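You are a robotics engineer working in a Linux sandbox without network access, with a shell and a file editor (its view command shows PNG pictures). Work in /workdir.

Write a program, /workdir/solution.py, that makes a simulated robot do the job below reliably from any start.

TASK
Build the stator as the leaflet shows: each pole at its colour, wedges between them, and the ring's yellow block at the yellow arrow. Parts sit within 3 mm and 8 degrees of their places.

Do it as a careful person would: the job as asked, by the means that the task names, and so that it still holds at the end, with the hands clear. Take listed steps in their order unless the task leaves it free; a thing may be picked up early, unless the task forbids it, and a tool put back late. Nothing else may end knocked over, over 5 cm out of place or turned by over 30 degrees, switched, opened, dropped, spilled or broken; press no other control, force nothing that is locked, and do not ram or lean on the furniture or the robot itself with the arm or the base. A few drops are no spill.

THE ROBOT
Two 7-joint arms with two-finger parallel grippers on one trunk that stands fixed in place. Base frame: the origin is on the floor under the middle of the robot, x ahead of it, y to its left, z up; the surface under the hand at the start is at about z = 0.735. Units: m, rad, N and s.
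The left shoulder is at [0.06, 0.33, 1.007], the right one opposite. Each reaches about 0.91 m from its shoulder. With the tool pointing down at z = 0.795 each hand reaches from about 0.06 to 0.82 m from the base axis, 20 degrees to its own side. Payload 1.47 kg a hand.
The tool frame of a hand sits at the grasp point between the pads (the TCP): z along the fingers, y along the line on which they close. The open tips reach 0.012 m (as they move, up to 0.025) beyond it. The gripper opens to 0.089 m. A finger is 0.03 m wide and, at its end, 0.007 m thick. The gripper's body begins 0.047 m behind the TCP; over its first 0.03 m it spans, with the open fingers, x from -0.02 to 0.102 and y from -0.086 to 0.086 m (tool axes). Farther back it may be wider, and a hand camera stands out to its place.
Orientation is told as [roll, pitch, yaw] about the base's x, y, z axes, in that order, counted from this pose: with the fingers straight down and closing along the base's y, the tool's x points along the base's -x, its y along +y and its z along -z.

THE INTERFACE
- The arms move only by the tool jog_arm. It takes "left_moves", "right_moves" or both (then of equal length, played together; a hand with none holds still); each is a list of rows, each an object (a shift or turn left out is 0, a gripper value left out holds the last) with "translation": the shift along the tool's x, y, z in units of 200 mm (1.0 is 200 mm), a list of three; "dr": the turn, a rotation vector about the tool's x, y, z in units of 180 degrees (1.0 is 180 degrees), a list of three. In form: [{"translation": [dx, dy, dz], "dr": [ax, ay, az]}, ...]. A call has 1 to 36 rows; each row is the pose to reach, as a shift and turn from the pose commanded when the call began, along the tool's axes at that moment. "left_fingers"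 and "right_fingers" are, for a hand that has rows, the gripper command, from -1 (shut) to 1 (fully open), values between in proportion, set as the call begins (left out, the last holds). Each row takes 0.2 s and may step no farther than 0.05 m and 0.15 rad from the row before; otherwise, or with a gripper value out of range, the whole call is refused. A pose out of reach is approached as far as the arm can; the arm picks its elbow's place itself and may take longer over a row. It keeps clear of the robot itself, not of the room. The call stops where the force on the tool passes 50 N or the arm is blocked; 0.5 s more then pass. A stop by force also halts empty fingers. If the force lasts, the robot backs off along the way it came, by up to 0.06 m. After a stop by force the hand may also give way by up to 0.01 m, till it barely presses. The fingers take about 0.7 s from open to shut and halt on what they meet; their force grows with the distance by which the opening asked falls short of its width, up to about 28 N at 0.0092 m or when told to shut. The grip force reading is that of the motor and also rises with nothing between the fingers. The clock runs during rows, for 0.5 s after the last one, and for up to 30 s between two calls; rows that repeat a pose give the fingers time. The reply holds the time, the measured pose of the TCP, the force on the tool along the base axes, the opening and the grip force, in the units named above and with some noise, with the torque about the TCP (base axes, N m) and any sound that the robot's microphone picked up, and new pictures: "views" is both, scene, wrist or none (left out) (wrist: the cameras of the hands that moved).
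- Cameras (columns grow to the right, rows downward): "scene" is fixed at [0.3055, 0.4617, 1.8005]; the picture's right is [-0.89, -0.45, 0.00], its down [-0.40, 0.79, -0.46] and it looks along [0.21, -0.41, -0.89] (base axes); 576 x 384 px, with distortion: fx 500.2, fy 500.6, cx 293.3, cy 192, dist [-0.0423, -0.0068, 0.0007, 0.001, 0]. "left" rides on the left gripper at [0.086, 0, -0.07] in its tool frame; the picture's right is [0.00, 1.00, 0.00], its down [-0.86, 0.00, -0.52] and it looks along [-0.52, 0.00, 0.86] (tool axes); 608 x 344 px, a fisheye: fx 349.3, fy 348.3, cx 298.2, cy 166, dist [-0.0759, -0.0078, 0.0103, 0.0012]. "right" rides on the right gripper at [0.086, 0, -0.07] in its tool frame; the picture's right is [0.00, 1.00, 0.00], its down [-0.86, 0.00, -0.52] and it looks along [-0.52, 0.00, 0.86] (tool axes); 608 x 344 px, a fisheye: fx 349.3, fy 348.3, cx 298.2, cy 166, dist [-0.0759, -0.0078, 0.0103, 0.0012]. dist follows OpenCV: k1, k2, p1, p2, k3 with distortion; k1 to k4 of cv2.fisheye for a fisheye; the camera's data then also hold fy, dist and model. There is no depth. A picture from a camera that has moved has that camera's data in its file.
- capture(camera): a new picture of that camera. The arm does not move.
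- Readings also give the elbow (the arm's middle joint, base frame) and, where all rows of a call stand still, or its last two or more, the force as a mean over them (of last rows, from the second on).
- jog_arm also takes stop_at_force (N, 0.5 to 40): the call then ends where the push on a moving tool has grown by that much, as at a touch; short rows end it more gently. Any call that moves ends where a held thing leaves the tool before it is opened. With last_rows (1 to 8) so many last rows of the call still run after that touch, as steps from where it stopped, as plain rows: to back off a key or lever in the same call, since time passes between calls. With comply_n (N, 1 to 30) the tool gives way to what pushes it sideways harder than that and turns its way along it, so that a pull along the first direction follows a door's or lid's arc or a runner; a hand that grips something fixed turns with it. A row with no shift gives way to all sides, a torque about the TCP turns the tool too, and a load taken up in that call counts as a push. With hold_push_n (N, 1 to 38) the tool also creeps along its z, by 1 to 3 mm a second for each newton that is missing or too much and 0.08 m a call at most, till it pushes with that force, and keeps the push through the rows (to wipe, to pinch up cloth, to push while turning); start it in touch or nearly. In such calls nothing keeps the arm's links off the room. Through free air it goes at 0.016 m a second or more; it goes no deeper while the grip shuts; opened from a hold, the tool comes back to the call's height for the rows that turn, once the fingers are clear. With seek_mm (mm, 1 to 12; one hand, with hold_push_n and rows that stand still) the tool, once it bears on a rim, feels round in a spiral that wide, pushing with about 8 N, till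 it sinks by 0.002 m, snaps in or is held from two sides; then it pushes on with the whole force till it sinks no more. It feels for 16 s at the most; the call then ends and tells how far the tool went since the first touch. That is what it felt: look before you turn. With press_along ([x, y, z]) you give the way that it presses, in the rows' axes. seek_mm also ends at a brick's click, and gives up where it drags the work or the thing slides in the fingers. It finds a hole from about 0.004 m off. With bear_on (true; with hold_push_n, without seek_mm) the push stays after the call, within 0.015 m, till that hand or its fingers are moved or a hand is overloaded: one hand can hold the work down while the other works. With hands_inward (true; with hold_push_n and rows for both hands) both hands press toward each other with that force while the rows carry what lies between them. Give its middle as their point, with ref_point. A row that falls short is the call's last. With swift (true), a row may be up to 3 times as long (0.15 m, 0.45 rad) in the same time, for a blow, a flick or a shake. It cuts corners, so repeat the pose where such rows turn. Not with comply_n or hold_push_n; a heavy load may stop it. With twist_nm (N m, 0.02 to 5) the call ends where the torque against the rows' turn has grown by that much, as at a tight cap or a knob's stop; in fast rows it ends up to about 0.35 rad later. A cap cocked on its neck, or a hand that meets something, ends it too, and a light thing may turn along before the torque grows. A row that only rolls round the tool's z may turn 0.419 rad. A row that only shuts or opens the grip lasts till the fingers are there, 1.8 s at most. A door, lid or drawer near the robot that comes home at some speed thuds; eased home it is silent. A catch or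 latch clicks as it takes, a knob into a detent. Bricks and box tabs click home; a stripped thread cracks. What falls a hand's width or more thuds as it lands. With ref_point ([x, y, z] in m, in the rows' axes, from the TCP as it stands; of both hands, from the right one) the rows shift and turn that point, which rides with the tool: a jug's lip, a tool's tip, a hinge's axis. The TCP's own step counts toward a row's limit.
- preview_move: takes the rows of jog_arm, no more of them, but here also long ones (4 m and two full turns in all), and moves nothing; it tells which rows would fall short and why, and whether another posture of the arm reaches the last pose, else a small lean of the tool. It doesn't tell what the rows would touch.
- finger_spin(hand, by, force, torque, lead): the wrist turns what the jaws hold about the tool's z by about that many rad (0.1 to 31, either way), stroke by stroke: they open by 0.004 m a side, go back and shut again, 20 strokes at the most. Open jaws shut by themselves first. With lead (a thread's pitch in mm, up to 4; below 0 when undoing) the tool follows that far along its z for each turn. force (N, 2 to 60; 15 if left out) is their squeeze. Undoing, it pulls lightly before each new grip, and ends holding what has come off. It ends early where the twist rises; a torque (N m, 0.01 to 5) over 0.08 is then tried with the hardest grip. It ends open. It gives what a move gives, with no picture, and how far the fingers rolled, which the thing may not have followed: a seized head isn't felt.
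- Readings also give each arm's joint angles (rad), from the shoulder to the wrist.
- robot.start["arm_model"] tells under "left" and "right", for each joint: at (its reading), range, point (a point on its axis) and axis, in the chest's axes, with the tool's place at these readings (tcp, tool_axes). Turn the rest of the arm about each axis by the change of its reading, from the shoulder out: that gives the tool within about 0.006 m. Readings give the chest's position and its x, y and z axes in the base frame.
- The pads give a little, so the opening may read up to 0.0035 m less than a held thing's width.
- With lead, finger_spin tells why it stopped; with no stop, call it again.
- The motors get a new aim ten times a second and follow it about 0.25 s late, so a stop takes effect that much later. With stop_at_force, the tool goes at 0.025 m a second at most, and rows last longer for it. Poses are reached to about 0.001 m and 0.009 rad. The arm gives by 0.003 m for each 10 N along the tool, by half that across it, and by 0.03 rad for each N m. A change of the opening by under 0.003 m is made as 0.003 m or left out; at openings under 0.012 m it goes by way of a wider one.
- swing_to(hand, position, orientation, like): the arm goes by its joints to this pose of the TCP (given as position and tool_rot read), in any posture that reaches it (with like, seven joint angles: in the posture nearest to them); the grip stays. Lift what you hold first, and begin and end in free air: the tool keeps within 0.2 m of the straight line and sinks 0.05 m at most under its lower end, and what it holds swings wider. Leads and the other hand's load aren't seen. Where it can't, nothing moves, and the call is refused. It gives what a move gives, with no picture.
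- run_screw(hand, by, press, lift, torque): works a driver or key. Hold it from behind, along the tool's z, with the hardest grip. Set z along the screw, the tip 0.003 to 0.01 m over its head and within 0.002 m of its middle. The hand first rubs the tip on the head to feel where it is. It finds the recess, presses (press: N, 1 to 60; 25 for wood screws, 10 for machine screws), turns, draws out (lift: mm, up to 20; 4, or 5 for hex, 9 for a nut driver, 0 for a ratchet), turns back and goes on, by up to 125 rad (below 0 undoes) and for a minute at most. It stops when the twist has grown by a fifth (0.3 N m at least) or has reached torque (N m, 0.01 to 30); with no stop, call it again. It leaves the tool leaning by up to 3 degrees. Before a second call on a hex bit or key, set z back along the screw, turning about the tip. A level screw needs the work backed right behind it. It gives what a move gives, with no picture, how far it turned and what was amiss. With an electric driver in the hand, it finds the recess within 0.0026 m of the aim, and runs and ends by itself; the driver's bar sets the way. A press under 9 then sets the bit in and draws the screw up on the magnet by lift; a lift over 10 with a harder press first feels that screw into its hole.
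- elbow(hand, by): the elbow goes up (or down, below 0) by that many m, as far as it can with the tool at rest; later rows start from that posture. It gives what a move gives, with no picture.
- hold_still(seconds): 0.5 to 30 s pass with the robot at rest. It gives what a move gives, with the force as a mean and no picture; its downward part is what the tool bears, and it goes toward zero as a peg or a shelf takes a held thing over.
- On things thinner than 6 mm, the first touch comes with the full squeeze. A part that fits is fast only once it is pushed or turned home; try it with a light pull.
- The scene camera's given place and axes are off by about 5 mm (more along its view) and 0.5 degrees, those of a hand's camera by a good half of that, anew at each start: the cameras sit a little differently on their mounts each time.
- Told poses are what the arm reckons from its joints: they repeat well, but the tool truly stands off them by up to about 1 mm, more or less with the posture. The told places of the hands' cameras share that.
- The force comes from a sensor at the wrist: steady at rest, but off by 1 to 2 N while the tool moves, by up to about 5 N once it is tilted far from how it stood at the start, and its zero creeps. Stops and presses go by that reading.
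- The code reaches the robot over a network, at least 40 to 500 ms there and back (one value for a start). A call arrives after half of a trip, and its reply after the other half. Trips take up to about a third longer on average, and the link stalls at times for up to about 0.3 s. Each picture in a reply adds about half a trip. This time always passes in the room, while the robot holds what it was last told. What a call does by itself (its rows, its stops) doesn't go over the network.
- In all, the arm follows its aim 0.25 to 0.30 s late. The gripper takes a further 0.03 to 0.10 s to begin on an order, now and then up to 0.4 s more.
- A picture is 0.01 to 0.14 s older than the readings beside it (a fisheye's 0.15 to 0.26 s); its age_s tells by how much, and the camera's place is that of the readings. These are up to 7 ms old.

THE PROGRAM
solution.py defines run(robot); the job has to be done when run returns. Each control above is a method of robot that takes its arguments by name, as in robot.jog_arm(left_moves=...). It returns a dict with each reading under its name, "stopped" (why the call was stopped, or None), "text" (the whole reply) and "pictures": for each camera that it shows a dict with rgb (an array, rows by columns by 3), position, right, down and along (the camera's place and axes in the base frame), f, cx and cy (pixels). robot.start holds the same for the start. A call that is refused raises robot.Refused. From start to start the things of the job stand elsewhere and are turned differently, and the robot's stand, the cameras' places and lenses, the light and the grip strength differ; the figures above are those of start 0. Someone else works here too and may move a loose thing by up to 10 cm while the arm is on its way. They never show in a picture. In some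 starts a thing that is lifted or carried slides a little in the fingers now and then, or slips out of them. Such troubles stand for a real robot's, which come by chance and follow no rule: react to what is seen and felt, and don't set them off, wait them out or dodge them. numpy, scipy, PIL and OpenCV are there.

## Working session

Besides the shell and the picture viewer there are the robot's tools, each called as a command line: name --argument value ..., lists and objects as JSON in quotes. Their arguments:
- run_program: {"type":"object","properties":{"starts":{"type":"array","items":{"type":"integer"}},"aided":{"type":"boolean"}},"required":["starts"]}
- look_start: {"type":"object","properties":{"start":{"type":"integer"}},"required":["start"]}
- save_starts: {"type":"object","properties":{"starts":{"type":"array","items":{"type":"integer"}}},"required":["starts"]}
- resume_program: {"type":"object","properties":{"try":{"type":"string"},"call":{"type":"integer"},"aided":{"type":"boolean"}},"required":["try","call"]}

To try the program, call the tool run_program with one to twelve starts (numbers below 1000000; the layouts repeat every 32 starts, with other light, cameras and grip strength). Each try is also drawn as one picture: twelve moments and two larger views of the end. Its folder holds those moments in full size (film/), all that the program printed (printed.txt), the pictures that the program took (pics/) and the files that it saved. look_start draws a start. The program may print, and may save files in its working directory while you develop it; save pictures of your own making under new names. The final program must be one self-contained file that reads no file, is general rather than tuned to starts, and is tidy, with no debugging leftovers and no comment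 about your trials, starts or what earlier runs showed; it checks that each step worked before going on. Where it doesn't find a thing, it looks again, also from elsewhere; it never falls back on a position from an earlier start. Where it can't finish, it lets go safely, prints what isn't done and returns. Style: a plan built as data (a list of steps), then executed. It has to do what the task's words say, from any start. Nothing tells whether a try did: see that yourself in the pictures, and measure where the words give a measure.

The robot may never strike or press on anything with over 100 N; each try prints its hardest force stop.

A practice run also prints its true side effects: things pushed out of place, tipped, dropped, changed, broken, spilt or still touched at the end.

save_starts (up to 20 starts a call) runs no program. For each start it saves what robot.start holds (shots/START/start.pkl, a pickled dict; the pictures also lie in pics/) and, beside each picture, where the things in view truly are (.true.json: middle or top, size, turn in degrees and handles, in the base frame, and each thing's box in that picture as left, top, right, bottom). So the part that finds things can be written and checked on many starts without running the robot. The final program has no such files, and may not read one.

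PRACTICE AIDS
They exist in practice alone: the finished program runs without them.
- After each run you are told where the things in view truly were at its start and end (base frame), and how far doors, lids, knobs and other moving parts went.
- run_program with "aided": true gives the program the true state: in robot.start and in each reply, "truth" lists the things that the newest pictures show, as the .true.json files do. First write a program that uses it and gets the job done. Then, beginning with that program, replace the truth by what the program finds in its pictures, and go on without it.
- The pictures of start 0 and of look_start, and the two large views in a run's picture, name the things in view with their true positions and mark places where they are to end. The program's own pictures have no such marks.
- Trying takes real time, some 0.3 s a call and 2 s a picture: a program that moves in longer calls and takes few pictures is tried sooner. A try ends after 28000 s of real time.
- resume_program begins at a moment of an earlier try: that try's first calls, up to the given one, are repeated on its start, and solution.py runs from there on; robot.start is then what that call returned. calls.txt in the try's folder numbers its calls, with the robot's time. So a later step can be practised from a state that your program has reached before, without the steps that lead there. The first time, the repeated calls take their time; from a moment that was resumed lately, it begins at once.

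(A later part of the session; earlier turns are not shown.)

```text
cal1 right [ 0.305  0.147  0.162  2.281 -0.103  0.166  0.084] [ 0.265 -0.005] [-0.3  1.  -0.2] [-0.002  0.007  0.003] 58.5 [-0.0003  0.0014  0.0004] [-0.0013  0.0001  0.0003]
True None
cal2 right [-0.208  0.38   0.539  1.892  0.466  0.759 -1.51 ] [0.175 1.201] [-0.5  0.2 -0.1] [-0.002  0.005  0.   ] 63.2 [-0.0008  0.0011  0.0005] [-0.0001 -0.0007 -0.0001]
True None [-0.675 -0.215  0.244  2.168  0.099  0.944 -0.175]

start 4: the program crashed; ended at 43 s after 23 calls; force stops 0; side effects: none; picture: runs/007_start4/film.png
truly, at the start (base frame, m): red wound pole middle [0.568, 0.115, 0.784], turned -90.0 degrees; green slot wedge middle [0.537, -0.2, 0.78], turned -90.0 degrees; white wound pole middle [0.657, 0.192, 0.784], turned 0.0 degrees; green slot wedge middle [0.537, -0.262, 0.78], turned -90.0 degrees; blue wound pole middle [0.565, 0.19, 0.784], turned 90.0 degrees; green slot wedge middle [0.537, -0.324, 0.78], turned -90.0 degrees; red wound pole middle [0.748, 0.115, 0.784], turned -90.0 degrees; green slot wedge middle [0.602, -0.2, 0.78], turned -90.0 degrees; white wound pole middle [0.738, 0.2, 0.784], turned 75.0 degrees; green slot wedge middle [0.602, -0.262, 0.78], turned -90.0 degrees; blue wound pole middle [0.675, 0.117, 0.784], turned 162.0 degrees; green slot wedge middle [0.602, -0.324, 0.78], turned -90.0 degrees; connection ring middle [0.722, -0.265, 0.767], turned -90.0 degrees; stator yoke middle [0.652, -0.05, 0.775], turned -90.0 degrees; stator kit board middle [0.652, -0.05, 0.757], turned -90.0 degrees
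truly, at the end (base frame, m): red wound pole middle [0.568, 0.115, 0.784], turned -90.0 degrees; green slot wedge middle [0.537, -0.2, 0.78], turned -90.0 degrees; white wound pole middle [0.657, 0.192, 0.784], turned 0.0 degrees; green slot wedge middle [0.537, -0.262, 0.78], turned -90.0 degrees; blue wound pole middle [0.565, 0.19, 0.784], turned 90.0 degrees; green slot wedge middle [0.537, -0.324, 0.78], turned -90.0 degrees; red wound pole middle [0.748, 0.115, 0.784], turned -90.0 degrees; green slot wedge middle [0.602, -0.2, 0.78], turned -90.0 degrees; white wound pole middle [0.738, 0.2, 0.784], turned 75.0 degrees; green slot wedge middle [0.602, -0.262, 0.78], turned -90.0 degrees; blue wound pole middle [0.675, 0.117, 0.784], turned 162.0 degrees; green slot wedge middle [0.602, -0.324, 0.78], turned -90.0 degrees; connection ring middle [0.722, -0.265, 0.767], turned -90.0 degrees
False None [ 2.325 -1.845 -0.534  1.888 -1.539  2.705 -3.061]
True None
high left [ 0.398 -0.035  0.086  1.984 -0.368  0.737  0.705] [0.195 0.453] [-0.4 -0.3 -0.3] [ 0.006  0.003 -0.001] 13.1 [-0.0014 -0.0006  0.0004] [-0.003   0.0022  0.0005]
True None
mid left [ 0.37  -0.031  0.066  2.168 -0.438  0.55   0.763] [0.24  0.454] [-0.8  0.1 -0.4] [ 0.006  0.003 -0.001] 17.1 [-0.0014 -0.0007  0.0001] [-0.0032  0.0022  0.0008]
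True None
cal0 left [ 0.117  0.674  0.379  1.424  0.347  0.89  -1.374] [ 0.084 -1.181] [ 0.7  0.2 -0.1] [0.    0.004 0.002] 23.4 [-0.0011  0.0009  0.0003] [-0.0014  0.0023  0.0009]
True None
cal1 left [ 0.682  0.419 -0.115  1.881  0.138  0.307 -0.101] [ 0.169 -0.002] [-0.1  0.5  0.1] [-0.004 -0.002  0.   ] 28.6 [-0.0018  0.0002  0.0001] [-0.0025  0.0022  0.0005]
True None
cal2 left [ 1.25   0.756 -0.7    1.44  -0.059  0.855  1.22 ] [0.085 1.185] [-0.4  0.2 -0.4] [ 0.002  0.004 -0.001] 33.8 [-0.0015 -0.0003  0.0001] [-0.002   0.0015 -0.0006]
True None [ 1.005 -0.674 -1.143  2.121 -0.712  1.159  0.424]
False None
high right [ 2.323 -1.843 -0.538  1.89  -1.539  2.702 -3.061] [ 0.208 -2.131] [0.4 0.5 1.5] [-0.003  0.003  0.004] 42.5 [-0.     -0.0005 -0.0001] [0.0001 0.0002 0.0001]
Traceback (most recent call last):
  File "solution.py", line 594, in run
    t=snap(h,'high'); y=np.array([a['centre'] for a in t if 'yoke' in a['name']][0])
                                 ~~~~~~~~~~~~~~~~~~~~~~~~~~~~~~~~~~~~~~~~~~~~~~~^^^
IndexError: list index out of range

start 5: the program ran to its end; ended at 59 s after 38 calls; force stops 0; side effects: none; picture: runs/007_start5/film.png
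truly, at the start (base frame, m): red wound pole middle [0.518, 0.065, 0.784], turned -90.0 degrees; green slot wedge middle [0.487, -0.25, 0.78], turned -90.0 degrees; white wound pole middle [0.607, 0.142, 0.784], turned 0.0 degrees; green slot wedge middle [0.487, -0.312, 0.78], turned -90.0 degrees; blue wound pole middle [0.529, 0.147, 0.784], turned 117.0 degrees; green slot wedge middle [0.487, -0.374, 0.78], turned -90.0 degrees; red wound pole middle [0.694, 0.075, 0.784], turned -100.0 degrees; green slot wedge middle [0.552, -0.25, 0.78], turned -90.0 degrees; white wound pole middle [0.697, 0.142, 0.784], turned 0.0 degrees; green slot wedge middle [0.552, -0.312, 0.78], turned -90.0 degrees; blue wound pole middle [0.605, 0.065, 0.784], turned 90.0 degrees; green slot wedge middle [0.552, -0.374, 0.78], turned -90.0 degrees; connection ring middle [0.672, -0.315, 0.767], turned -90.0 degrees; stator yoke middle [0.602, -0.1, 0.775], turned -90.0 degrees; stator kit board middle [0.602, -0.1, 0.757], turned -90.0 degrees
truly, at the end (base frame, m): red wound pole middle [0.518, 0.065, 0.784], turned -90.0 degrees; green slot wedge middle [0.487, -0.25, 0.78], turned -90.0 degrees; white wound pole middle [0.607, 0.142, 0.784], turned 0.0 degrees; green slot wedge middle [0.487, -0.312, 0.78], turned -90.0 degrees; blue wound pole middle [0.529, 0.147, 0.784], turned 117.0 degrees; green slot wedge middle [0.487, -0.374, 0.78], turned -90.0 degrees; red wound pole middle [0.694, 0.075, 0.784], turned -100.0 degrees; green slot wedge middle [0.552, -0.25, 0.78], turned -90.0 degrees; white wound pole middle [0.697, 0.142, 0.784], turned 0.0 degrees; green slot wedge middle [0.552, -0.312, 0.78], turned -90.0 degrees; blue wound pole middle [0.605, 0.065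, 0.784], turned 90.0 degrees; green slot wedge middle [0.552, -0.374, 0.78], turned -90.0 degrees; connection ring middle [0.672, -0.315, 0.767], turned -90.0 degrees
True None [ 0.164 -0.243 -0.529  2.168 -0.133  0.944  0.   ]
True None
high left [ 0.34  -0.033  0.143  1.983 -0.361  0.731  0.696] [0.194 0.448] [0.1 0.2 0. ] [-0.001  0.     0.002] 15.4 [ 0.0014  0.0002 -0.0002] [ 0.0018  0.0007 -0.001 ]
True None
mid left [ 0.374 -0.091  0.208  2.217 -0.492  0.604  0.934] [0.253 0.584] [-0.6  0.3  0.3] [-0.001  0.001  0.002] 18.4 [ 0.0012  0.0001 -0.0002] [ 0.0003  0.0007 -0.0006]
True None
cal0 left [ 0.175  0.634  0.419  1.501  0.337  0.859 -1.375] [ 0.097 -1.181] [0.1 0.2 0.4] [ 0.002 -0.003  0.   ] 23.3 [ 0.0006 -0.0004 -0.0002] [ 0.0012  0.0012 -0.0011]
True None
cal1 left [ 0.759  0.384 -0.089  1.937  0.101  0.276 -0.072] [0.182 0.   ] [ 0.2 -0.1  0.5] [-0.003  0.003 -0.001] 27.3 [ 0.0012 -0.0005 -0.0001] [-0.0004 -0.0001 -0.0013]
True None
cal2 left [ 1.365  0.717 -0.695  1.497 -0.087  0.834  1.234] [0.095 1.183] [ 0.   0.7 -0. ] [-0.001  0.     0.001] 31.4 [ 0.0012  0.0001 -0.0001] [ 0.0007 -0.0001 -0.0009]
True None [ 1.051 -0.728 -1.152  2.114 -0.764  1.194  0.459]
True None
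high right [ 0.403 -0.031  0.08   1.979 -0.356  0.74   0.693] [ 0.193 -0.449] [0.5 0.2 0.2] [ 0.002 -0.005  0.001] 40.2 [-0.0012  0.0009  0.0005] [-0.0011  0.0008 -0.0002]
True None
mid right [ 0.347 -0.356 -0.201  2.501 -0.314  0.471  0.384] [ 0.326 -0.153] [ 0.1  0.1 -0.6] [ 0.    -0.002 -0.   ] 43.6 [-0.0012  0.0005  0.0004] [-0.0017 -0.0005 -0.0002]
True None
cal0 right [ 0.386  0.291  0.25   1.939 -0.785  0.883  1.719] [ 0.193 -1.205] [-0.3  0.2  0.2] [-0.002  0.    -0.001] 47.0 [-0.0009  0.0013  0.0005] [-0.0011  0.0009 -0.0004]
True None
cal1 right [-0.042  0.098  0.429  2.349 -0.175  0.162  0.138] [ 0.283 -0.003] [0.4 0.2 0.1] [-0.002  0.     0.   ] 51.0 [-0.0015  0.0006  0.0002] [-0.0006  0.0001  0.0002]
True None
cal2 right [-0.482  0.353  0.742  1.983  0.41   0.726 -1.485] [0.195 1.204] [ 0.5 -0.2  0.2] [-0.     0.001  0.   ] 55.0 [-0.0013  0.0004  0.0005] [ 0.    -0.    -0.001]
True None [-0.997 -0.246  0.538  2.166  0.197  0.956 -0.244]

start 6: the program crashed; ended at 44 s after 23 calls; force stops 0; side effects: none; picture: runs/007_start6/film.png
truly, at the start (base frame, m): red wound pole middle [0.618, 0.065, 0.784], turned -90.0 degrees; green slot wedge middle [0.587, -0.25, 0.78], turned -90.0 degrees; white wound pole middle [0.707, 0.142, 0.784], turned 0.0 degrees; green slot wedge middle [0.587, -0.312, 0.78], turned -90.0 degrees; blue wound pole middle [0.626, 0.122, 0.784], turned -168.0 degrees; green slot wedge middle [0.587, -0.374, 0.78], turned -90.0 degrees; red wound pole middle [0.808, 0.052, 0.784], turned 137.0 degrees; green slot wedge middle [0.652, -0.25, 0.78], turned -90.0 degrees; white wound pole middle [0.797, 0.142, 0.784], turned 0.0 degrees; green slot wedge middle [0.652, -0.312, 0.78], turned -90.0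 degrees; blue wound pole middle [0.723, 0.061, 0.784], turned -167.0 degrees; green slot wedge middle [0.652, -0.374, 0.78], turned -90.0 degrees; connection ring middle [0.772, -0.315, 0.767], turned -90.0 degrees; stator yoke middle [0.702, -0.1, 0.775], turned -90.0 degrees; stator kit board middle [0.702, -0.1, 0.757], turned -90.0 degrees
truly, at the end (base frame, m): red wound pole middle [0.618, 0.065, 0.784], turned -90.0 degrees; green slot wedge middle [0.587, -0.25, 0.78], turned -90.0 degrees; white wound pole middle [0.707, 0.142, 0.784], turned 0.0 degrees; green slot wedge middle [0.587, -0.312, 0.78], turned -90.0 degrees; blue wound pole middle [0.626, 0.122, 0.784], turned -168.0 degrees; green slot wedge middle [0.587, -0.374, 0.78], turned -90.0 degrees; red wound pole middle [0.808, 0.052, 0.784], turned 137.0 degrees; green slot wedge middle [0.652, -0.25, 0.78], turned -90.0 degrees; white wound pole middle [0.797, 0.142, 0.784], turned 0.0 degrees; green slot wedge middle [0.652, -0.312, 0.78], turned -90.0 degrees; blue wound pole middle [0.723, 0.061, 0.784], turned -167.0 degrees; green slot wedge middle [0.652, -0.374, 0.78], turned -90.0 degrees; connection ring middle [0.772, -0.315, 0.767], turned -90.0 degrees
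False None [-2.599 -1.789  0.518  1.899  1.417  2.716  3.056]
True None
high left [ 0.33  -0.035  0.15   1.983 -0.356  0.728  0.688] [0.194 0.444] [ 0.9 -0.3  0.1] [-0.002  0.005  0.001] 13.3 [ 0.0009 -0.0007 -0.0006] [-0.0038  0.0016  0.001 ]
True None
mid left [ 0.344  0.187  0.15   1.895 -0.473  0.621  0.808] [0.176 0.491] [ 0.1  0.1 -0.6] [-0.002  0.001  0.001] 17.3 [ 0.0008 -0.0011 -0.0003] [-0.0025  0.0008  0.0004]
True None
cal0 left [ 0.096  1.051  0.705  0.909 -0.119  1.068 -1.122] [ 0.021 -1.169] [-0.3  0.  -0.1] [ 0.003  0.001 -0.003] 23.4 [-0.0005 -0.0007 -0.0003] [0.0001 0.0015 0.0012]
True None
cal1 left [ 0.438  0.642  0.185  1.531 -0.211  0.438  0.129] [ 0.101 -0.004] [ 0.3  0.2 -0.2] [-0.002  0.003 -0.001] 28.8 [ 0.0002 -0.0012 -0.0004] [-0.0028  0.0017  0.0012]
True None
cal2 left [ 0.908  0.976 -0.305  0.895 -0.278  1.082  1.272] [0.021 1.166] [0.4 0.  0.5] [-0.002  0.003  0.   ] 33.8 [ 0.0013 -0.0012 -0.0005] [-0.0046 -0.0006  0.0013]
True None [ 0.543 -0.328 -0.855  2.159 -0.293  0.969  0.119]
False None
high right [-2.595 -1.785  0.524  1.901  1.417  2.712  3.056] [0.214 2.039] [ 0.  -0.3  0.3] [-0.003 -0.001 -0.009] 43.5 [-0.0008  0.0006  0.0001] [-0.0022 -0.0014 -0.0008]
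Traceback (most recent call last):
  File "solution.py", line 594, in run
    t=snap(h,'high'); y=np.array([a['centre'] for a in t if 'yoke' in a['name']][0])
                                 ~~~~~~~~~~~~~~~~~~~~~~~~~~~~~~~~~~~~~~~~~~~~~~~^^^
IndexError: list index out of range

start 7: the program ran to its end; ended at 70 s after 38 calls; force stops 0; side effects: none; picture: runs/007_start7/film.png
truly, at the start (base frame, m): red wound pole middle [0.568, 0.265, 0.784], turned -90.0 degrees; green slot wedge middle [0.537, -0.05, 0.78], turned -90.0 degrees; white wound pole middle [0.657, 0.342, 0.784], turned 0.0 degrees; green slot wedge middle [0.537, -0.112, 0.78], turned -90.0 degrees; blue wound pole middle [0.565, 0.34, 0.784], turned 90.0 degrees; green slot wedge middle [0.537, -0.174, 0.78], turned -90.0 degrees; red wound pole middle [0.748, 0.265, 0.784], turned -90.0 degrees; green slot wedge middle [0.602, -0.05, 0.78], turned -90.0 degrees; white wound pole middle [0.76, 0.339, 0.784], turned 27.0 degrees; green slot wedge middle [0.602, -0.112, 0.78], turned -90.0 degrees; blue wound pole middle [0.675, 0.25, 0.784], turned -164.0 degrees; green slot wedge middle [0.602, -0.174, 0.78], turned -90.0 degrees; connection ring middle [0.722, -0.115, 0.767], turned -90.0 degrees; stator yoke middle [0.652, 0.1, 0.775], turned -90.0 degrees; stator kit board middle [0.652, 0.1, 0.757], turned -90.0 degrees
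truly, at the end (base frame, m): red wound pole middle [0.568, 0.265, 0.784], turned -90.0 degrees; green slot wedge middle [0.537, -0.05, 0.78], turned -90.0 degrees; white wound pole middle [0.657, 0.342, 0.784], turned 0.0 degrees; green slot wedge middle [0.537, -0.112, 0.78], turned -90.0 degrees; blue wound pole middle [0.565, 0.34, 0.784], turned 90.0 degrees; green slot wedge middle [0.537, -0.174, 0.78], turned -90.0 degrees; red wound pole middle [0.748, 0.265, 0.784], turned -90.0 degrees; green slot wedge middle [0.602, -0.05, 0.78], turned -90.0 degrees; white wound pole middle [0.76, 0.339, 0.784], turned 27.0 degrees; green slot wedge middle [0.602, -0.112, 0.78], turned -90.0 degrees; blue wound pole middle [0.675, 0.25, 0.784], turned -164.0 degrees; green slot wedge middle [0.602, -0.174, 0.78], turned -90.0 degrees; connection ring middle [0.722, -0.115, 0.767], turned -90.0 degrees
True None [-2.552  0.351  2.244  2.159 -0.323  0.974  0.141]
True None
high left [ 1.124 -0.045 -0.63   1.986 -0.414  0.737  0.731] [0.196 0.449] [ 0.1 -0.1  0.1] [-0.     0.004 -0.   ] 16.9 [-0.0021  0.0004  0.0001] [ 0.0052 -0.0021  0.0007]
True None
mid left [ 0.997 -0.265 -0.85   2.33  -0.564  0.494  0.541] [0.285 0.135] [ 0.1 -0.1 -0.4] [-0.     0.004 -0.   ] 21.0 [-0.0017  0.0004 -0.    ] [ 0.0053 -0.002   0.0009]
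True None
cal0 left [ 2.367 -0.829 -1.948  1.775 -0.363  0.775 -0.96 ] [ 0.149 -1.193] [ 0.5 -0.2 -0.1] [ 0.    -0.002 -0.001] 26.3 [-0.0013  0.0013  0.0001] [ 0.0031 -0.0031  0.0017]
True None
cal1 left [ 2.836 -0.286 -2.487  2.149 -0.532  0.25   0.396] [0.237 0.002] [ 0.4  0.  -0.2] [ 0.001 -0.002 -0.004] 31.1 [-0.0021  0.0009  0.0002] [ 0.0058 -0.0009  0.0025]
True None
cal2 left [ 3.056 -0.56  -2.323  1.719 -1.073  1.115  1.808] [0.151 1.195] [0.1 0.4 0.2] [-0.    -0.001 -0.002] 36.0 [-0.002  -0.     -0.0001] [ 0.0055  0.0002 -0.0002]
True None [ 2.159  0.241 -2.618  2.164  0.194  0.953 -0.253]
True None
high right [-2.15   0.04   2.641  1.984 -0.398  0.737  0.719] [ 0.195 -0.448] [-0.1 -0.  -0.5] [0.001 0.002 0.   ] 45.4 [ 0.0011 -0.0008 -0.    ] [ 0.0059 -0.002  -0.0009]
True None
mid right [-2.089 -0.051  2.609  2.073 -0.44   0.585  0.84 ] [ 0.217 -0.535] [ 0.2  0.5 -0.2] [0.001 0.002 0.   ] 48.9 [ 0.001  -0.0009 -0.0003] [ 0.0059 -0.0018 -0.0008]
True None
cal0 right [-2.019 -0.806  2.644  1.253 -0.182  0.932  1.262] [ 0.059 -1.17 ] [0.1 0.5 0.1] [-0.    -0.002 -0.005] 54.6 [ 0.0009 -0.001  -0.0001] [ 0.0049 -0.0028  0.0006]
True None
cal1 right [-2.304 -0.515  2.913  1.744  0.258  0.358 -0.182] [0.142 0.005] [-0.1 -0.   0.4] [-0.002 -0.002 -0.005] 59.5 [ 0.0016 -0.0002 -0.0004] [ 0.0056 -0.0007  0.0007]
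True None
cal2 right [-2.529 -0.778  2.876  1.204  0.798  1.094 -1.545] [0.057 1.18 ] [0.5 0.3 0.3] [-0.001  0.002 -0.003] 64.5 [ 0.0008  0.0007 -0.0001] [ 0.0038  0.0023 -0.0006]
True None [-2.59   0.33   2.271  2.157 -0.29   0.97   0.113]

start 10: the program ran to its end; ended at 65 s after 38 calls; force stops 0; side effects: none; picture: runs/007_start10/film.png
truly, at the start (base frame, m): red wound pole middle [0.518, 0.165, 0.784], turned -90.0 degrees; green slot wedge middle [0.487, -0.15, 0.78], turned -90.0 degrees; white wound pole middle [0.607, 0.242, 0.784], turned 0.0 degrees; green slot wedge middle [0.487, -0.212, 0.78], turned -90.0 degrees; blue wound pole middle [0.523, 0.225, 0.784], turned -149.0 degrees; green slot wedge middle [0.487, -0.274, 0.78], turned -90.0 degrees; red wound pole middle [0.714, 0.178, 0.784], turned 125.0 degrees; green slot wedge middle [0.552, -0.15, 0.78], turned -90.0 degrees; white wound pole middle [0.697, 0.242, 0.784], turned 0.0 degrees; green slot wedge middle [0.552, -0.212, 0.78], turned -90.0 degrees; blue wound pole middle [0.605, 0.165, 0.784], turned 90.0 degrees; green slot wedge middle [0.552, -0.274, 0.78], turned -90.0 degrees; connection ring middle [0.672, -0.215, 0.767], turned -90.0 degrees; stator yoke middle [0.602, 0.0, 0.775], turned -90.0 degrees; stator kit board middle [0.602, 0.0, 0.757], turned -90.0 degrees
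truly, at the end (base frame, m): red wound pole middle [0.518, 0.165, 0.784], turned -90.0 degrees; green slot wedge middle [0.487, -0.15, 0.78], turned -90.0 degrees; white wound pole middle [0.607, 0.242, 0.784], turned 0.0 degrees; green slot wedge middle [0.487, -0.212, 0.78], turned -90.0 degrees; blue wound pole middle [0.523, 0.225, 0.784], turned -149.0 degrees; green slot wedge middle [0.487, -0.274, 0.78], turned -90.0 degrees; red wound pole middle [0.714, 0.178, 0.784], turned 125.0 degrees; green slot wedge middle [0.552, -0.15, 0.78], turned -90.0 degrees; white wound pole middle [0.697, 0.242, 0.784], turned 0.0 degrees; green slot wedge middle [0.552, -0.212, 0.78], turned -90.0 degrees; blue wound pole middle [0.605, 0.165, 0.784], turned 90.0 degrees; green slot wedge middle [0.552, -0.274, 0.78], turned -90.0 degrees; connection ring middle [0.672, -0.215, 0.767], turned -90.0 degrees
True None [ 0.4   -0.284 -0.738  2.162 -0.22   0.956  0.068]
True None
high left [ 0.145 -0.037  0.335  1.988 -0.349  0.728  0.693] [0.195 0.453] [0.  0.1 0. ] [ 0.     0.    -0.002] 16.2 [0.0001 0.0017 0.0002] [0.0023 0.003  0.0016]
True None
mid left [ 0.122 -0.26   0.246  2.407 -0.274  0.49   0.59 ] [0.299 0.389] [1.2 0.1 0.3] [ 0.     0.    -0.002] 21.2 [0.0002 0.0019 0.0002] [0.0018 0.0031 0.0016]
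True None
cal0 left [ 0.29   0.412  0.072  1.766  0.646  0.857 -1.597] [ 0.152 -1.192] [-0.2 -0.1 -0.2] [ 0.003 -0.001 -0.001] 26.4 [0.001  0.0006 0.0004] [0.0017 0.0002 0.0012]
True None
cal1 left [ 0.824  0.227 -0.264  2.175  0.225  0.206 -0.173] [ 0.239 -0.001] [ 0.7  0.4 -0.1] [-0.004  0.002 -0.001] 30.8 [0.0007 0.0014 0.0004] [0.002  0.0016 0.0016]
True None
cal2 left [ 1.485  0.586 -0.885  1.792 -0.082  0.735  1.25 ] [0.15  1.196] [0.1 0.6 0.1] [-0.    -0.005 -0.001] 35.2 [-0.0003  0.0017  0.0003] [0.0016 0.0034 0.0014]
True None [ 1.115 -0.829 -1.154  2.103 -0.862  1.271  0.531]
True None
high right [ 0.641 -0.033 -0.152  1.979 -0.382  0.738  0.712] [ 0.194 -0.45 ] [-0.  -0.3 -0.2] [-0.003  0.002 -0.   ] 44.2 [-0.0009 -0.0009 -0.0002] [0.0025 0.0021 0.0002]
True None
mid right [ 0.644 -0.257 -0.255  2.391 -0.524  0.545  0.768] [ 0.3   -0.388] [-0.4 -0.2 -0.2] [-0.003  0.003 -0.   ] 47.5 [-0.0009 -0.001  -0.    ] [0.001  0.0018 0.0007]
True None
cal0 right [ 0.78   0.415 -0.042  1.758 -0.66   0.869  1.607] [ 0.151 -1.197] [-0.2  0.3 -0.6] [-0.     0.002  0.003] 51.3 [-0.0015 -0.0009 -0.0002] [0.0004 0.0019 0.0008]
True None
cal1 right [ 0.234  0.23   0.3    2.173 -0.26   0.202  0.202] [ 0.239 -0.005] [ 0.3  0.4 -0. ] [-0.004  0.007  0.001] 55.7 [-0.0004 -0.0011  0.0002] [0.0003 0.0023 0.0019]
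True None
cal2 right [-0.415  0.599  0.915  1.799  0.058  0.73  -1.236] [0.152 1.197] [-0.4  0.3  0.2] [-0.003 -0.    -0.003] 60.0 [-0.0003 -0.0006 -0.0003] [ 0.      0.0008 -0.0001]
True None [-1.236 -0.288  0.747  2.159  0.297  0.969 -0.326]

start 13: the program ran to its end; ended at 67 s after 38 calls; force stops 0; side effects: none; picture: runs/007_start13/film.png
truly, at the start (base frame, m): red wound pole middle [0.568, 0.265, 0.784], turned -90.0 degrees; green slot wedge middle [0.537, -0.05, 0.78], turned -90.0 degrees; white wound pole middle [0.657, 0.342, 0.784], turned 0.0 degrees; green slot wedge middle [0.537, -0.112, 0.78], turned -90.0 degrees; blue wound pole middle [0.565, 0.34, 0.784], turned 90.0 degrees; green slot wedge middle [0.537, -0.174, 0.78], turned -90.0 degrees; red wound pole middle [0.748, 0.265, 0.784], turned -90.0 degrees; green slot wedge middle [0.602, -0.05, 0.78], turned -90.0 degrees; white wound pole middle [0.761, 0.36, 0.784], turned 53.0 degrees; green slot wedge middle [0.602, -0.112, 0.78], turned -90.0 degrees; blue wound pole middle [0.666, 0.284, 0.784], turned 87.0 degrees; green slot wedge middle [0.602, -0.174, 0.78], turned -90.0 degrees; connection ring middle [0.722, -0.115, 0.767], turned -90.0 degrees; stator yoke middle [0.652, 0.1, 0.775], turned -90.0 degrees; stator kit board middle [0.652, 0.1, 0.757], turned -90.0 degrees
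truly, at the end (base frame, m): red wound pole middle [0.568, 0.265, 0.784], turned -90.0 degrees; green slot wedge middle [0.537, -0.05, 0.78], turned -90.0 degrees; white wound pole middle [0.657, 0.342, 0.784], turned 0.0 degrees; green slot wedge middle [0.537, -0.112, 0.78], turned -90.0 degrees; blue wound pole middle [0.565, 0.34, 0.784], turned 90.0 degrees; green slot wedge middle [0.537, -0.174, 0.78], turned -90.0 degrees; red wound pole middle [0.748, 0.265, 0.784], turned -90.0 degrees; green slot wedge middle [0.602, -0.05, 0.78], turned -90.0 degrees; white wound pole middle [0.761, 0.36, 0.784], turned 53.0 degrees; green slot wedge middle [0.602, -0.112, 0.78], turned -90.0 degrees; blue wound pole middle [0.666, 0.284, 0.784], turned 87.0 degrees; green slot wedge middle [0.602, -0.174, 0.78], turned -90.0 degrees; connection ring middle [0.722, -0.115, 0.767], turned -90.0 degrees
True None [ 0.117 -0.234 -0.49   2.162 -0.108  0.944 -0.024]
True None
high left [ 1.143 -0.038 -0.649  1.977 -0.408  0.747  0.726] [0.193 0.447] [0.2 0.9 0.5] [0.003 0.001 0.002] 16.3 [-0.0014 -0.0006 -0.0001] [ 0.002  -0.0038 -0.0008]
True None
mid left [ 1.007 -0.262 -0.857  2.325 -0.565  0.503  0.545] [0.283 0.135] [-0.3  0.5  0.3] [0.003 0.001 0.002] 20.1 [-0.0012 -0.0005 -0.0001] [ 0.002  -0.0042 -0.0012]
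True None
cal0 left [ 2.361 -0.829 -1.943  1.784 -0.377  0.77  -0.949] [ 0.151 -1.192] [-0.4  0.8  0.3] [ 0.003 -0.003 -0.001] 25.1 [-0.0013  0.0005 -0.0001] [ 0.001  -0.0044 -0.0011]
True None
cal1 left [ 2.852 -0.286 -2.501  2.145 -0.527  0.253  0.391] [ 0.236 -0.001] [0.1 0.5 0.5] [-0.001 -0.003  0.   ] 29.5 [-0.0016 -0.0004  0.    ] [ 0.003  -0.0039 -0.0004]
True None
cal2 left [ 3.056 -0.555 -2.328  1.724 -1.072  1.107  1.801] [0.152 1.189] [-0.5 -0.2  0.2] [-0.005  0.001  0.004] 34.0 [-0.0013 -0.0006 -0.0001] [ 0.0034 -0.0019 -0.0011]
True None [ 2.164  0.239 -2.625  2.162  0.192  0.953 -0.255]
True None
high right [ 0.36  -0.037  0.12   1.99  -0.36   0.724  0.695] [ 0.195 -0.449] [-0.1  0.2  0.2] [0.002 0.002 0.001] 44.2 [0.0012 0.0001 0.0001] [ 0.0044 -0.0025 -0.0007]
True None
mid right [ 0.38   0.045  0.148  2.072 -0.492  0.597  0.878] [ 0.217 -0.536] [-0.   0.4  0. ] [0.002 0.002 0.001] 47.5 [ 0.0012 -0.0001 -0.0001] [ 0.0046 -0.0023 -0.0005]
True None
cal0 right [ 0.756  0.757  0.082  1.225 -0.661  1.038  1.489] [ 0.058 -1.174] [0.2 0.5 0.5] [-0.001 -0.    -0.003] 52.9 [0.0012 0.     0.    ] [ 0.0049 -0.0023  0.0012]
True None
cal1 right [ 0.202  0.555  0.471  1.733 -0.536  0.393  0.358] [0.143 0.004] [-0.2  0.1 -0.5] [-0.     0.004 -0.004] 57.3 [ 0.0013  0.0004 -0.    ] [ 0.0049 -0.0006  0.0001]
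True None
cal2 right [-0.136  1.012  1.005  1.239 -0.368  0.96  -0.993] [0.058 1.178] [-0.3  0.1 -0.6] [-0.002 -0.    -0.001] 61.7 [0.0007 0.0005 0.0002] [0.0038 0.0011 0.    ]
True None [-2.433  0.405  2.15   2.15  -0.4    1.     0.197]

start 16: the program ran to its end; ended at 66 s after 38 calls; force stops 0; side effects: none; picture: runs/007_start16/film.png
truly, at the start (base frame, m): red wound pole middle [0.618, 0.115, 0.784], turned -90.0 degrees; green slot wedge middle [0.587, -0.2, 0.78], turned -90.0 degrees; white wound pole middle [0.707, 0.192, 0.784], turned 0.0 degrees; green slot wedge middle [0.587, -0.262, 0.78], turned -90.0 degrees; blue wound pole middle [0.615, 0.19, 0.784], turned 90.0 degrees; green slot wedge middle [0.587, -0.324, 0.78], turned -90.0 degrees; red wound pole middle [0.798, 0.115, 0.784], turned -90.0 degrees; green slot wedge middle [0.652, -0.2, 0.78], turned -90.0 degrees; white wound pole middle [0.782, 0.199, 0.784], turned -179.0 degrees; green slot wedge middle [0.652, -0.262, 0.78], turned -90.0 degrees; blue wound pole middle [0.705, 0.115, 0.784], turned 90.0 degrees; green slot wedge middle [0.652, -0.324, 0.78], turned -90.0 degrees; connection ring middle [0.772, -0.265, 0.767], turned -90.0 degrees
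truly, at the end (base frame, m): red wound pole middle [0.618, 0.115, 0.784], turned -90.0 degrees; green slot wedge middle [0.587, -0.2, 0.78], turned -90.0 degrees; white wound pole middle [0.707, 0.192, 0.784], turned 0.0 degrees; green slot wedge middle [0.587, -0.262, 0.78], turned -90.0 degrees; blue wound pole middle [0.615, 0.19, 0.784], turned 90.0 degrees; green slot wedge middle [0.587, -0.324, 0.78], turned -90.0 degrees; red wound pole middle [0.798, 0.115, 0.784], turned -90.0 degrees; green slot wedge middle [0.652, -0.2, 0.78], turned -90.0 degrees; white wound pole middle [0.782, 0.199, 0.784], turned -179.0 degrees; green slot wedge middle [0.652, -0.262, 0.78], turned -90.0 degrees; blue wound pole middle [0.705, 0.115, 0.784], turned 90.0 degrees; green slot wedge middle [0.652, -0.324, 0.78], turned -90.0 degrees; connection ring middle [0.772, -0.265, 0.767], turned -90.0 degrees
True None [ 0.37  -0.281 -0.717  2.164 -0.204  0.956  0.049]
True None
high left [-0.024 -0.037  0.501  1.983 -0.34   0.728  0.684] [0.194 0.451] [-0.3  0.5  0.2] [-0.    -0.    -0.002] 16.4 [-0.0006 -0.0009 -0.0003] [ 0.0023 -0.0016  0.    ]
True None
mid left [-0.044  0.127  0.459  1.993 -0.489  0.576  0.75 ] [0.199 0.416] [-0.8  0.7  0.2] [-0.    -0.    -0.002] 19.6 [-0.0005 -0.0009 -0.0008] [ 0.0023 -0.0013  0.0002]
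True None
cal0 left [-0.136  1.019  0.913  1.131 -0.295  0.991 -1.033] [ 0.043 -1.17 ] [ 0.4 -0.2  0.3] [ 0.    -0.003 -0.001] 24.9 [-0.0007  0.0001 -0.0002] [ 0.0008 -0.0029 -0.0012]
True None
cal1 left [ 0.22   0.583  0.36   1.66  -0.412  0.41   0.271] [ 0.127 -0.002] [0.1 0.2 0.7] [-0.002 -0.001  0.001] 29.5 [-0.0011 -0.0007 -0.0003] [ 0.0005 -0.0018 -0.0008]
True None
cal2 left [ 0.77   0.82  -0.099  1.129 -0.503  1.028  1.401] [0.045 1.173] [-0.6  0.3 -0. ] [-0.004  0.001  0.001] 34.0 [-0.0005 -0.0016 -0.0002] [ 0.0017 -0.0012 -0.0001]
True None [ 0.145 -0.237 -0.515  2.164 -0.12   0.942 -0.012]
True None
high right [ 0.611 -0.038 -0.127  1.988 -0.367  0.733  0.7  ] [ 0.195 -0.447] [ 0.2 -0.1 -0.4] [ 0.004 -0.001  0.002] 43.3 [0.0017 0.0011 0.0006] [ 0.0009 -0.0017  0.0003]
True None
mid right [ 0.469  0.01  -0.262  2.145 -0.223  0.464  0.382] [ 0.231 -0.222] [-0.3  0.3 -0.2] [ 0.004 -0.001  0.002] 47.0 [0.0013 0.0008 0.0004] [ 0.0011 -0.0016  0.0004]
True None
cal0 right [ 0.826  0.649 -0.316  1.449 -0.407  0.892  1.41 ] [ 0.089 -1.182] [-0.5 -0.1  0.3] [-0.003  0.002 -0.001] 52.4 [0.0017 0.0007 0.0001] [ 0.0015 -0.0028 -0.0006]
True None
cal1 right [ 0.234  0.412  0.182  1.897 -0.19   0.298  0.133] [0.173 0.002] [ 0.3 -0.2 -0.5] [-0.003 -0.001 -0.002] 57.0 [0.0016 0.0011 0.0004] [ 0.0016 -0.0023 -0.0017]
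True None
cal2 right [-0.323  0.78   0.777  1.452 -0.016  0.85  -1.171] [0.087 1.18 ] [ 0.1 -0.   0.2] [-0.     0.004  0.004] 61.5 [0.0007 0.0012 0.0004] [ 0.001  -0.0013 -0.0003]
True None [-0.991 -0.243  0.531  2.162  0.201  0.958 -0.258]
```

```bash
cd /workdir; ls; ls src dev runs; wc -l src/*; cat src/00_head.py src/10_geometry.py
```

```text
dev
pics
runs
shots
solution.py
src
start0
view
dev:
ba.pkl
ba.py
base.py
base2.py
build.sh
calib0.py
chk.py
corr0.pkl
crop.py
geo.py
lib0.py
mont.py
r1.py
r2.py
r3.py
r4.py
summary.py
t_survey.py

runs:
002_start1
004_start0
005_start0
006_start0
007_start1
007_start10
007_start13
007_start16
007_start2
007_start3
007_start4
007_start5
007_start6
007_start7

src:
00_head.py
10_geometry.py
20_kit.py
30_view.py
50_hand.py
   26 src/00_head.py
  161 src/10_geometry.py
  145 src/20_kit.py
  106 src/30_view.py
  136 src/50_hand.py
  574 total
"""Build the six-pole stator: red, white and blue poles, then the wedges, then the ring.

Every part is found by fitting its known shape to the hand cameras' pictures. Before a part goes
in, it is measured in the fingers against the yoke in one and the same picture; it is then lowered
by feel, and looked at again where it sits.
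"""
from dataclasses import dataclass

import cv2
import numpy as np
from numpy.linalg import inv, norm
from scipy.optimize import linear_sum_assignment
from scipy.spatial import ConvexHull
from scipy.spatial.transform import Rotation

MM = 0.001
DEGREE = np.pi / 180
UP = np.array([0.0, 0.0, 1.0])
BENCH_Z = 0.735
BOARD_Z = BENCH_Z + 12 * MM


class Setback(Exception):
    """Something did not go as expected; the step has to look again and start over."""


# ---------------------------------------------------------------- geometry

def frame(position=(0.0, 0.0, 0.0), turn=(0.0, 0.0, 0.0)):
    """The 4 x 4 pose with this position and rotation vector."""
    pose = np.eye(4)
    pose[:3, :3] = cv2.Rodrigues(np.array(turn, float))[0]
    pose[:3, 3] = position
    return pose


def yawed(angle, position=(0.0, 0.0, 0.0)):
    return frame(position, (0.0, 0.0, angle))


def shifted(pose, shift):
    return frame(shift) @ pose


def raised(pose, height):
    return shifted(pose, (0.0, 0.0, height))


def place(pose, points):
    return np.asarray(points) @ pose[:3, :3].T + pose[:3, 3]


def turn_of(pose):
    return Rotation.from_matrix(pose[:3, :3]).as_rotvec()


def yaw_of(pose):
    return np.arctan2(pose[1, 0], pose[0, 0])


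def tilt_of(pose):
    return np.arccos(np.clip(pose[2, 2], -1.0, 1.0))


def wrap(angle):
    return (angle + np.pi) % (2 * np.pi) - np.pi


def unit(vectors):
    return vectors / (norm(vectors, axis=-1, keepdims=True) + 1e-12)


def ticks(first, last, step):
    """Evenly spaced values from first to last, no more than step apart."""
    return np.linspace(first, last, int(np.ceil(abs(last - first) / step - 1e-9)) + 1)


def least_squares(residuals, start, sigma, scale, rounds=3):
    """Robust Gauss-Newton fit of parameters whose prior is zero with the spread sigma."""
    x = np.array(start, float)
    for _ in range(rounds):
        error = residuals(x)
        slope = np.array([(residuals(x + step) - error) / 1e-5 for step in 1e-5 * np.eye(len(x))]).T
        weighted = slope.T / (1.0 + (error / scale) ** 2) ** 2 / (2.0 * scale) ** 2
        x -= np.linalg.solve(weighted @ slope + np.diag(sigma ** -2.0), weighted @ error + x / sigma ** 2)
    return x


class Solid:
    """A convex piece of a thing, given by its corners in mm."""

    def __init__(self, corners, stuff, outlined=True):
        self.corners = np.array(corners, float) * MM
        self.stuff = stuff
        self.outlined = outlined
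        self.hull = ConvexHull(self.corners)
        self.planes = np.unique(self.hull.equations.round(6), axis=0)

    def edges(self):
        """Each edge as its two ends and the normals of its two faces."""
        hull = self.hull
        for i, others in enumerate(hull.neighbors):
            for j in others[others > i]:
                normals = hull.equations[[i, j], :3]
                if normals[0] @ normals[1] < 0.9995:
                    yield *self.corners[np.intersect1d(hull.simplices[i], hull.simplices[j])], *normals

    def skin(self, spacing):
        """Points spread evenly over the faces."""
        triangles = self.corners[self.hull.simplices]
        area = np.cumsum(norm(np.cross(triangles[:, 1] - triangles[:, 0], triangles[:, 2] - triangles[:, 0]), axis=1))
        index = np.arange(max(4, int(area[-1] / 2 / spacing ** 2))) + 0.5
        chosen = triangles[np.searchsorted(area, index / len(index) * area[-1])]
        u, v = np.sqrt(index * 0.754878 % 1.0), index * 0.569840 % 1.0
        return np.einsum("nk,nkd->nd", np.c_[1 - u, u * (1 - v), u * v], chosen)


class Shape:
    """Convex solids and drawn lines (in mm), sampled for comparison with pictures."""

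    def __init__(self, solids, lines=(), spacing=1.5 * MM, grain=2.5 * MM):
        self.solids = solids
        self.corners = np.vstack([solid.corners for solid in solids])
        self.middle = (self.corners.min(0) + self.corners.max(0)) / 2
        self.radius = norm(self.corners - self.middle, axis=1).max()
        most = max(len(solid.planes) for solid in solids)
        self.planes = np.array([np.resize(solid.planes, (most, 4)) for solid in solids])

        edges = [edge for solid in solids if solid.outlined for edge in solid.edges()]
        for line in lines:
            edges += [(a * MM, b * MM, UP, -UP) for a, b in zip(line[:-1], line[1:])]
        rows = []
        for a, b, first, second in edges:
            count = max(1, round(norm(b - a) / spacing))
            rows += [(a + (b - a) * (k + 0.5) / count, unit(b - a), first, second) for k in range(count)]
        self.edge, self.edge_way, first, second = np.array(rows).reshape(-1, 4, 3).transpose(1, 0, 2)
        self.edge_faces = np.array([first, second])
        self.edge_sharp = np.sum(first * second, axis=1) < 0.75

        skins = [solid.skin(grain) for solid in solids]
        stuff = np.concatenate([[solid.stuff] * len(skin) for solid, skin in zip(solids, skins)])
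        outside = self.distance(np.vstack(skins)) > -0.05 * MM
        self.skin, self.skin_stuff = np.vstack(skins)[outside], stuff[outside]

    def distance(self, points):
        """Signed distance of points from the shape (too small off its corners)."""
        return (self.planes[..., :3] @ points.T + self.planes[..., 3:]).max(1).min(0)

    def hides(self, points, eye, margin):
        """Which points the shape, grown by margin, hides from the eye."""
        at_eye = (self.planes[..., :3] @ eye + self.planes[..., 3] - margin)[..., None]
        at_point = self.planes[..., :3] @ points.T + self.planes[..., 3:] - margin
        crossing = at_eye / (at_eye - at_point + 1e-15)
        enters = np.where(at_eye > 0, np.where(at_point < 0, crossing, 2.0), 0.0).max(1)
        leaves = np.where((at_eye <= 0) & (at_point > 0), crossing, 1.0).min(1)
        return (enters < leaves).any(0)

    def edges_shown(self, eye):
        """Indices of the edge samples that show from the eye: outlines and sharp creases."""
        facing = np.sum(self.edge_faces * (eye - self.edge), axis=2) > 0
        index = np.flatnonzero((facing[0] != facing[1]) | (facing[0] & self.edge_sharp))
        return index[~self.hides(self.edge[index], eye, -0.05 * MM)]


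def box(xs, half_width, zs):
    return [(x, y, z) for x in xs for y in (-half_width, half_width) for z in zs]


def mirrored(outline, zs):
    """The corners of an upright prism whose (x, y) outline is mirrored in y."""
    return [(x, side * y, z) for x, y in outline for side in (-1, 1) for z in zs]


def circle(radius, z, count, middle=(0.0, 0.0)):
    angle = np.linspace(0.0, 2 * np.pi, count + 1)
    return np.c_[middle[0] + radius * np.cos(angle), middle[1] + radius * np.sin(angle), np.full(count + 1, z)]


def spun(points, degrees):
    return place(yawed(np.radians(degrees)), np.array(points, float))


def tube(inner, outer, zs, count, stuff):
    """A tube as sectors, with flat inner faces at the distance inner from the axis."""
    half = np.pi / count
    outline = [(inner, inner * np.tan(half)), (outer * np.cos(half), outer * np.sin(half)), (outer, 0.0)]
    return [Solid(spun(mirrored(outline, zs), 360 * k / count), stuff, False) for k in range(count)]
```

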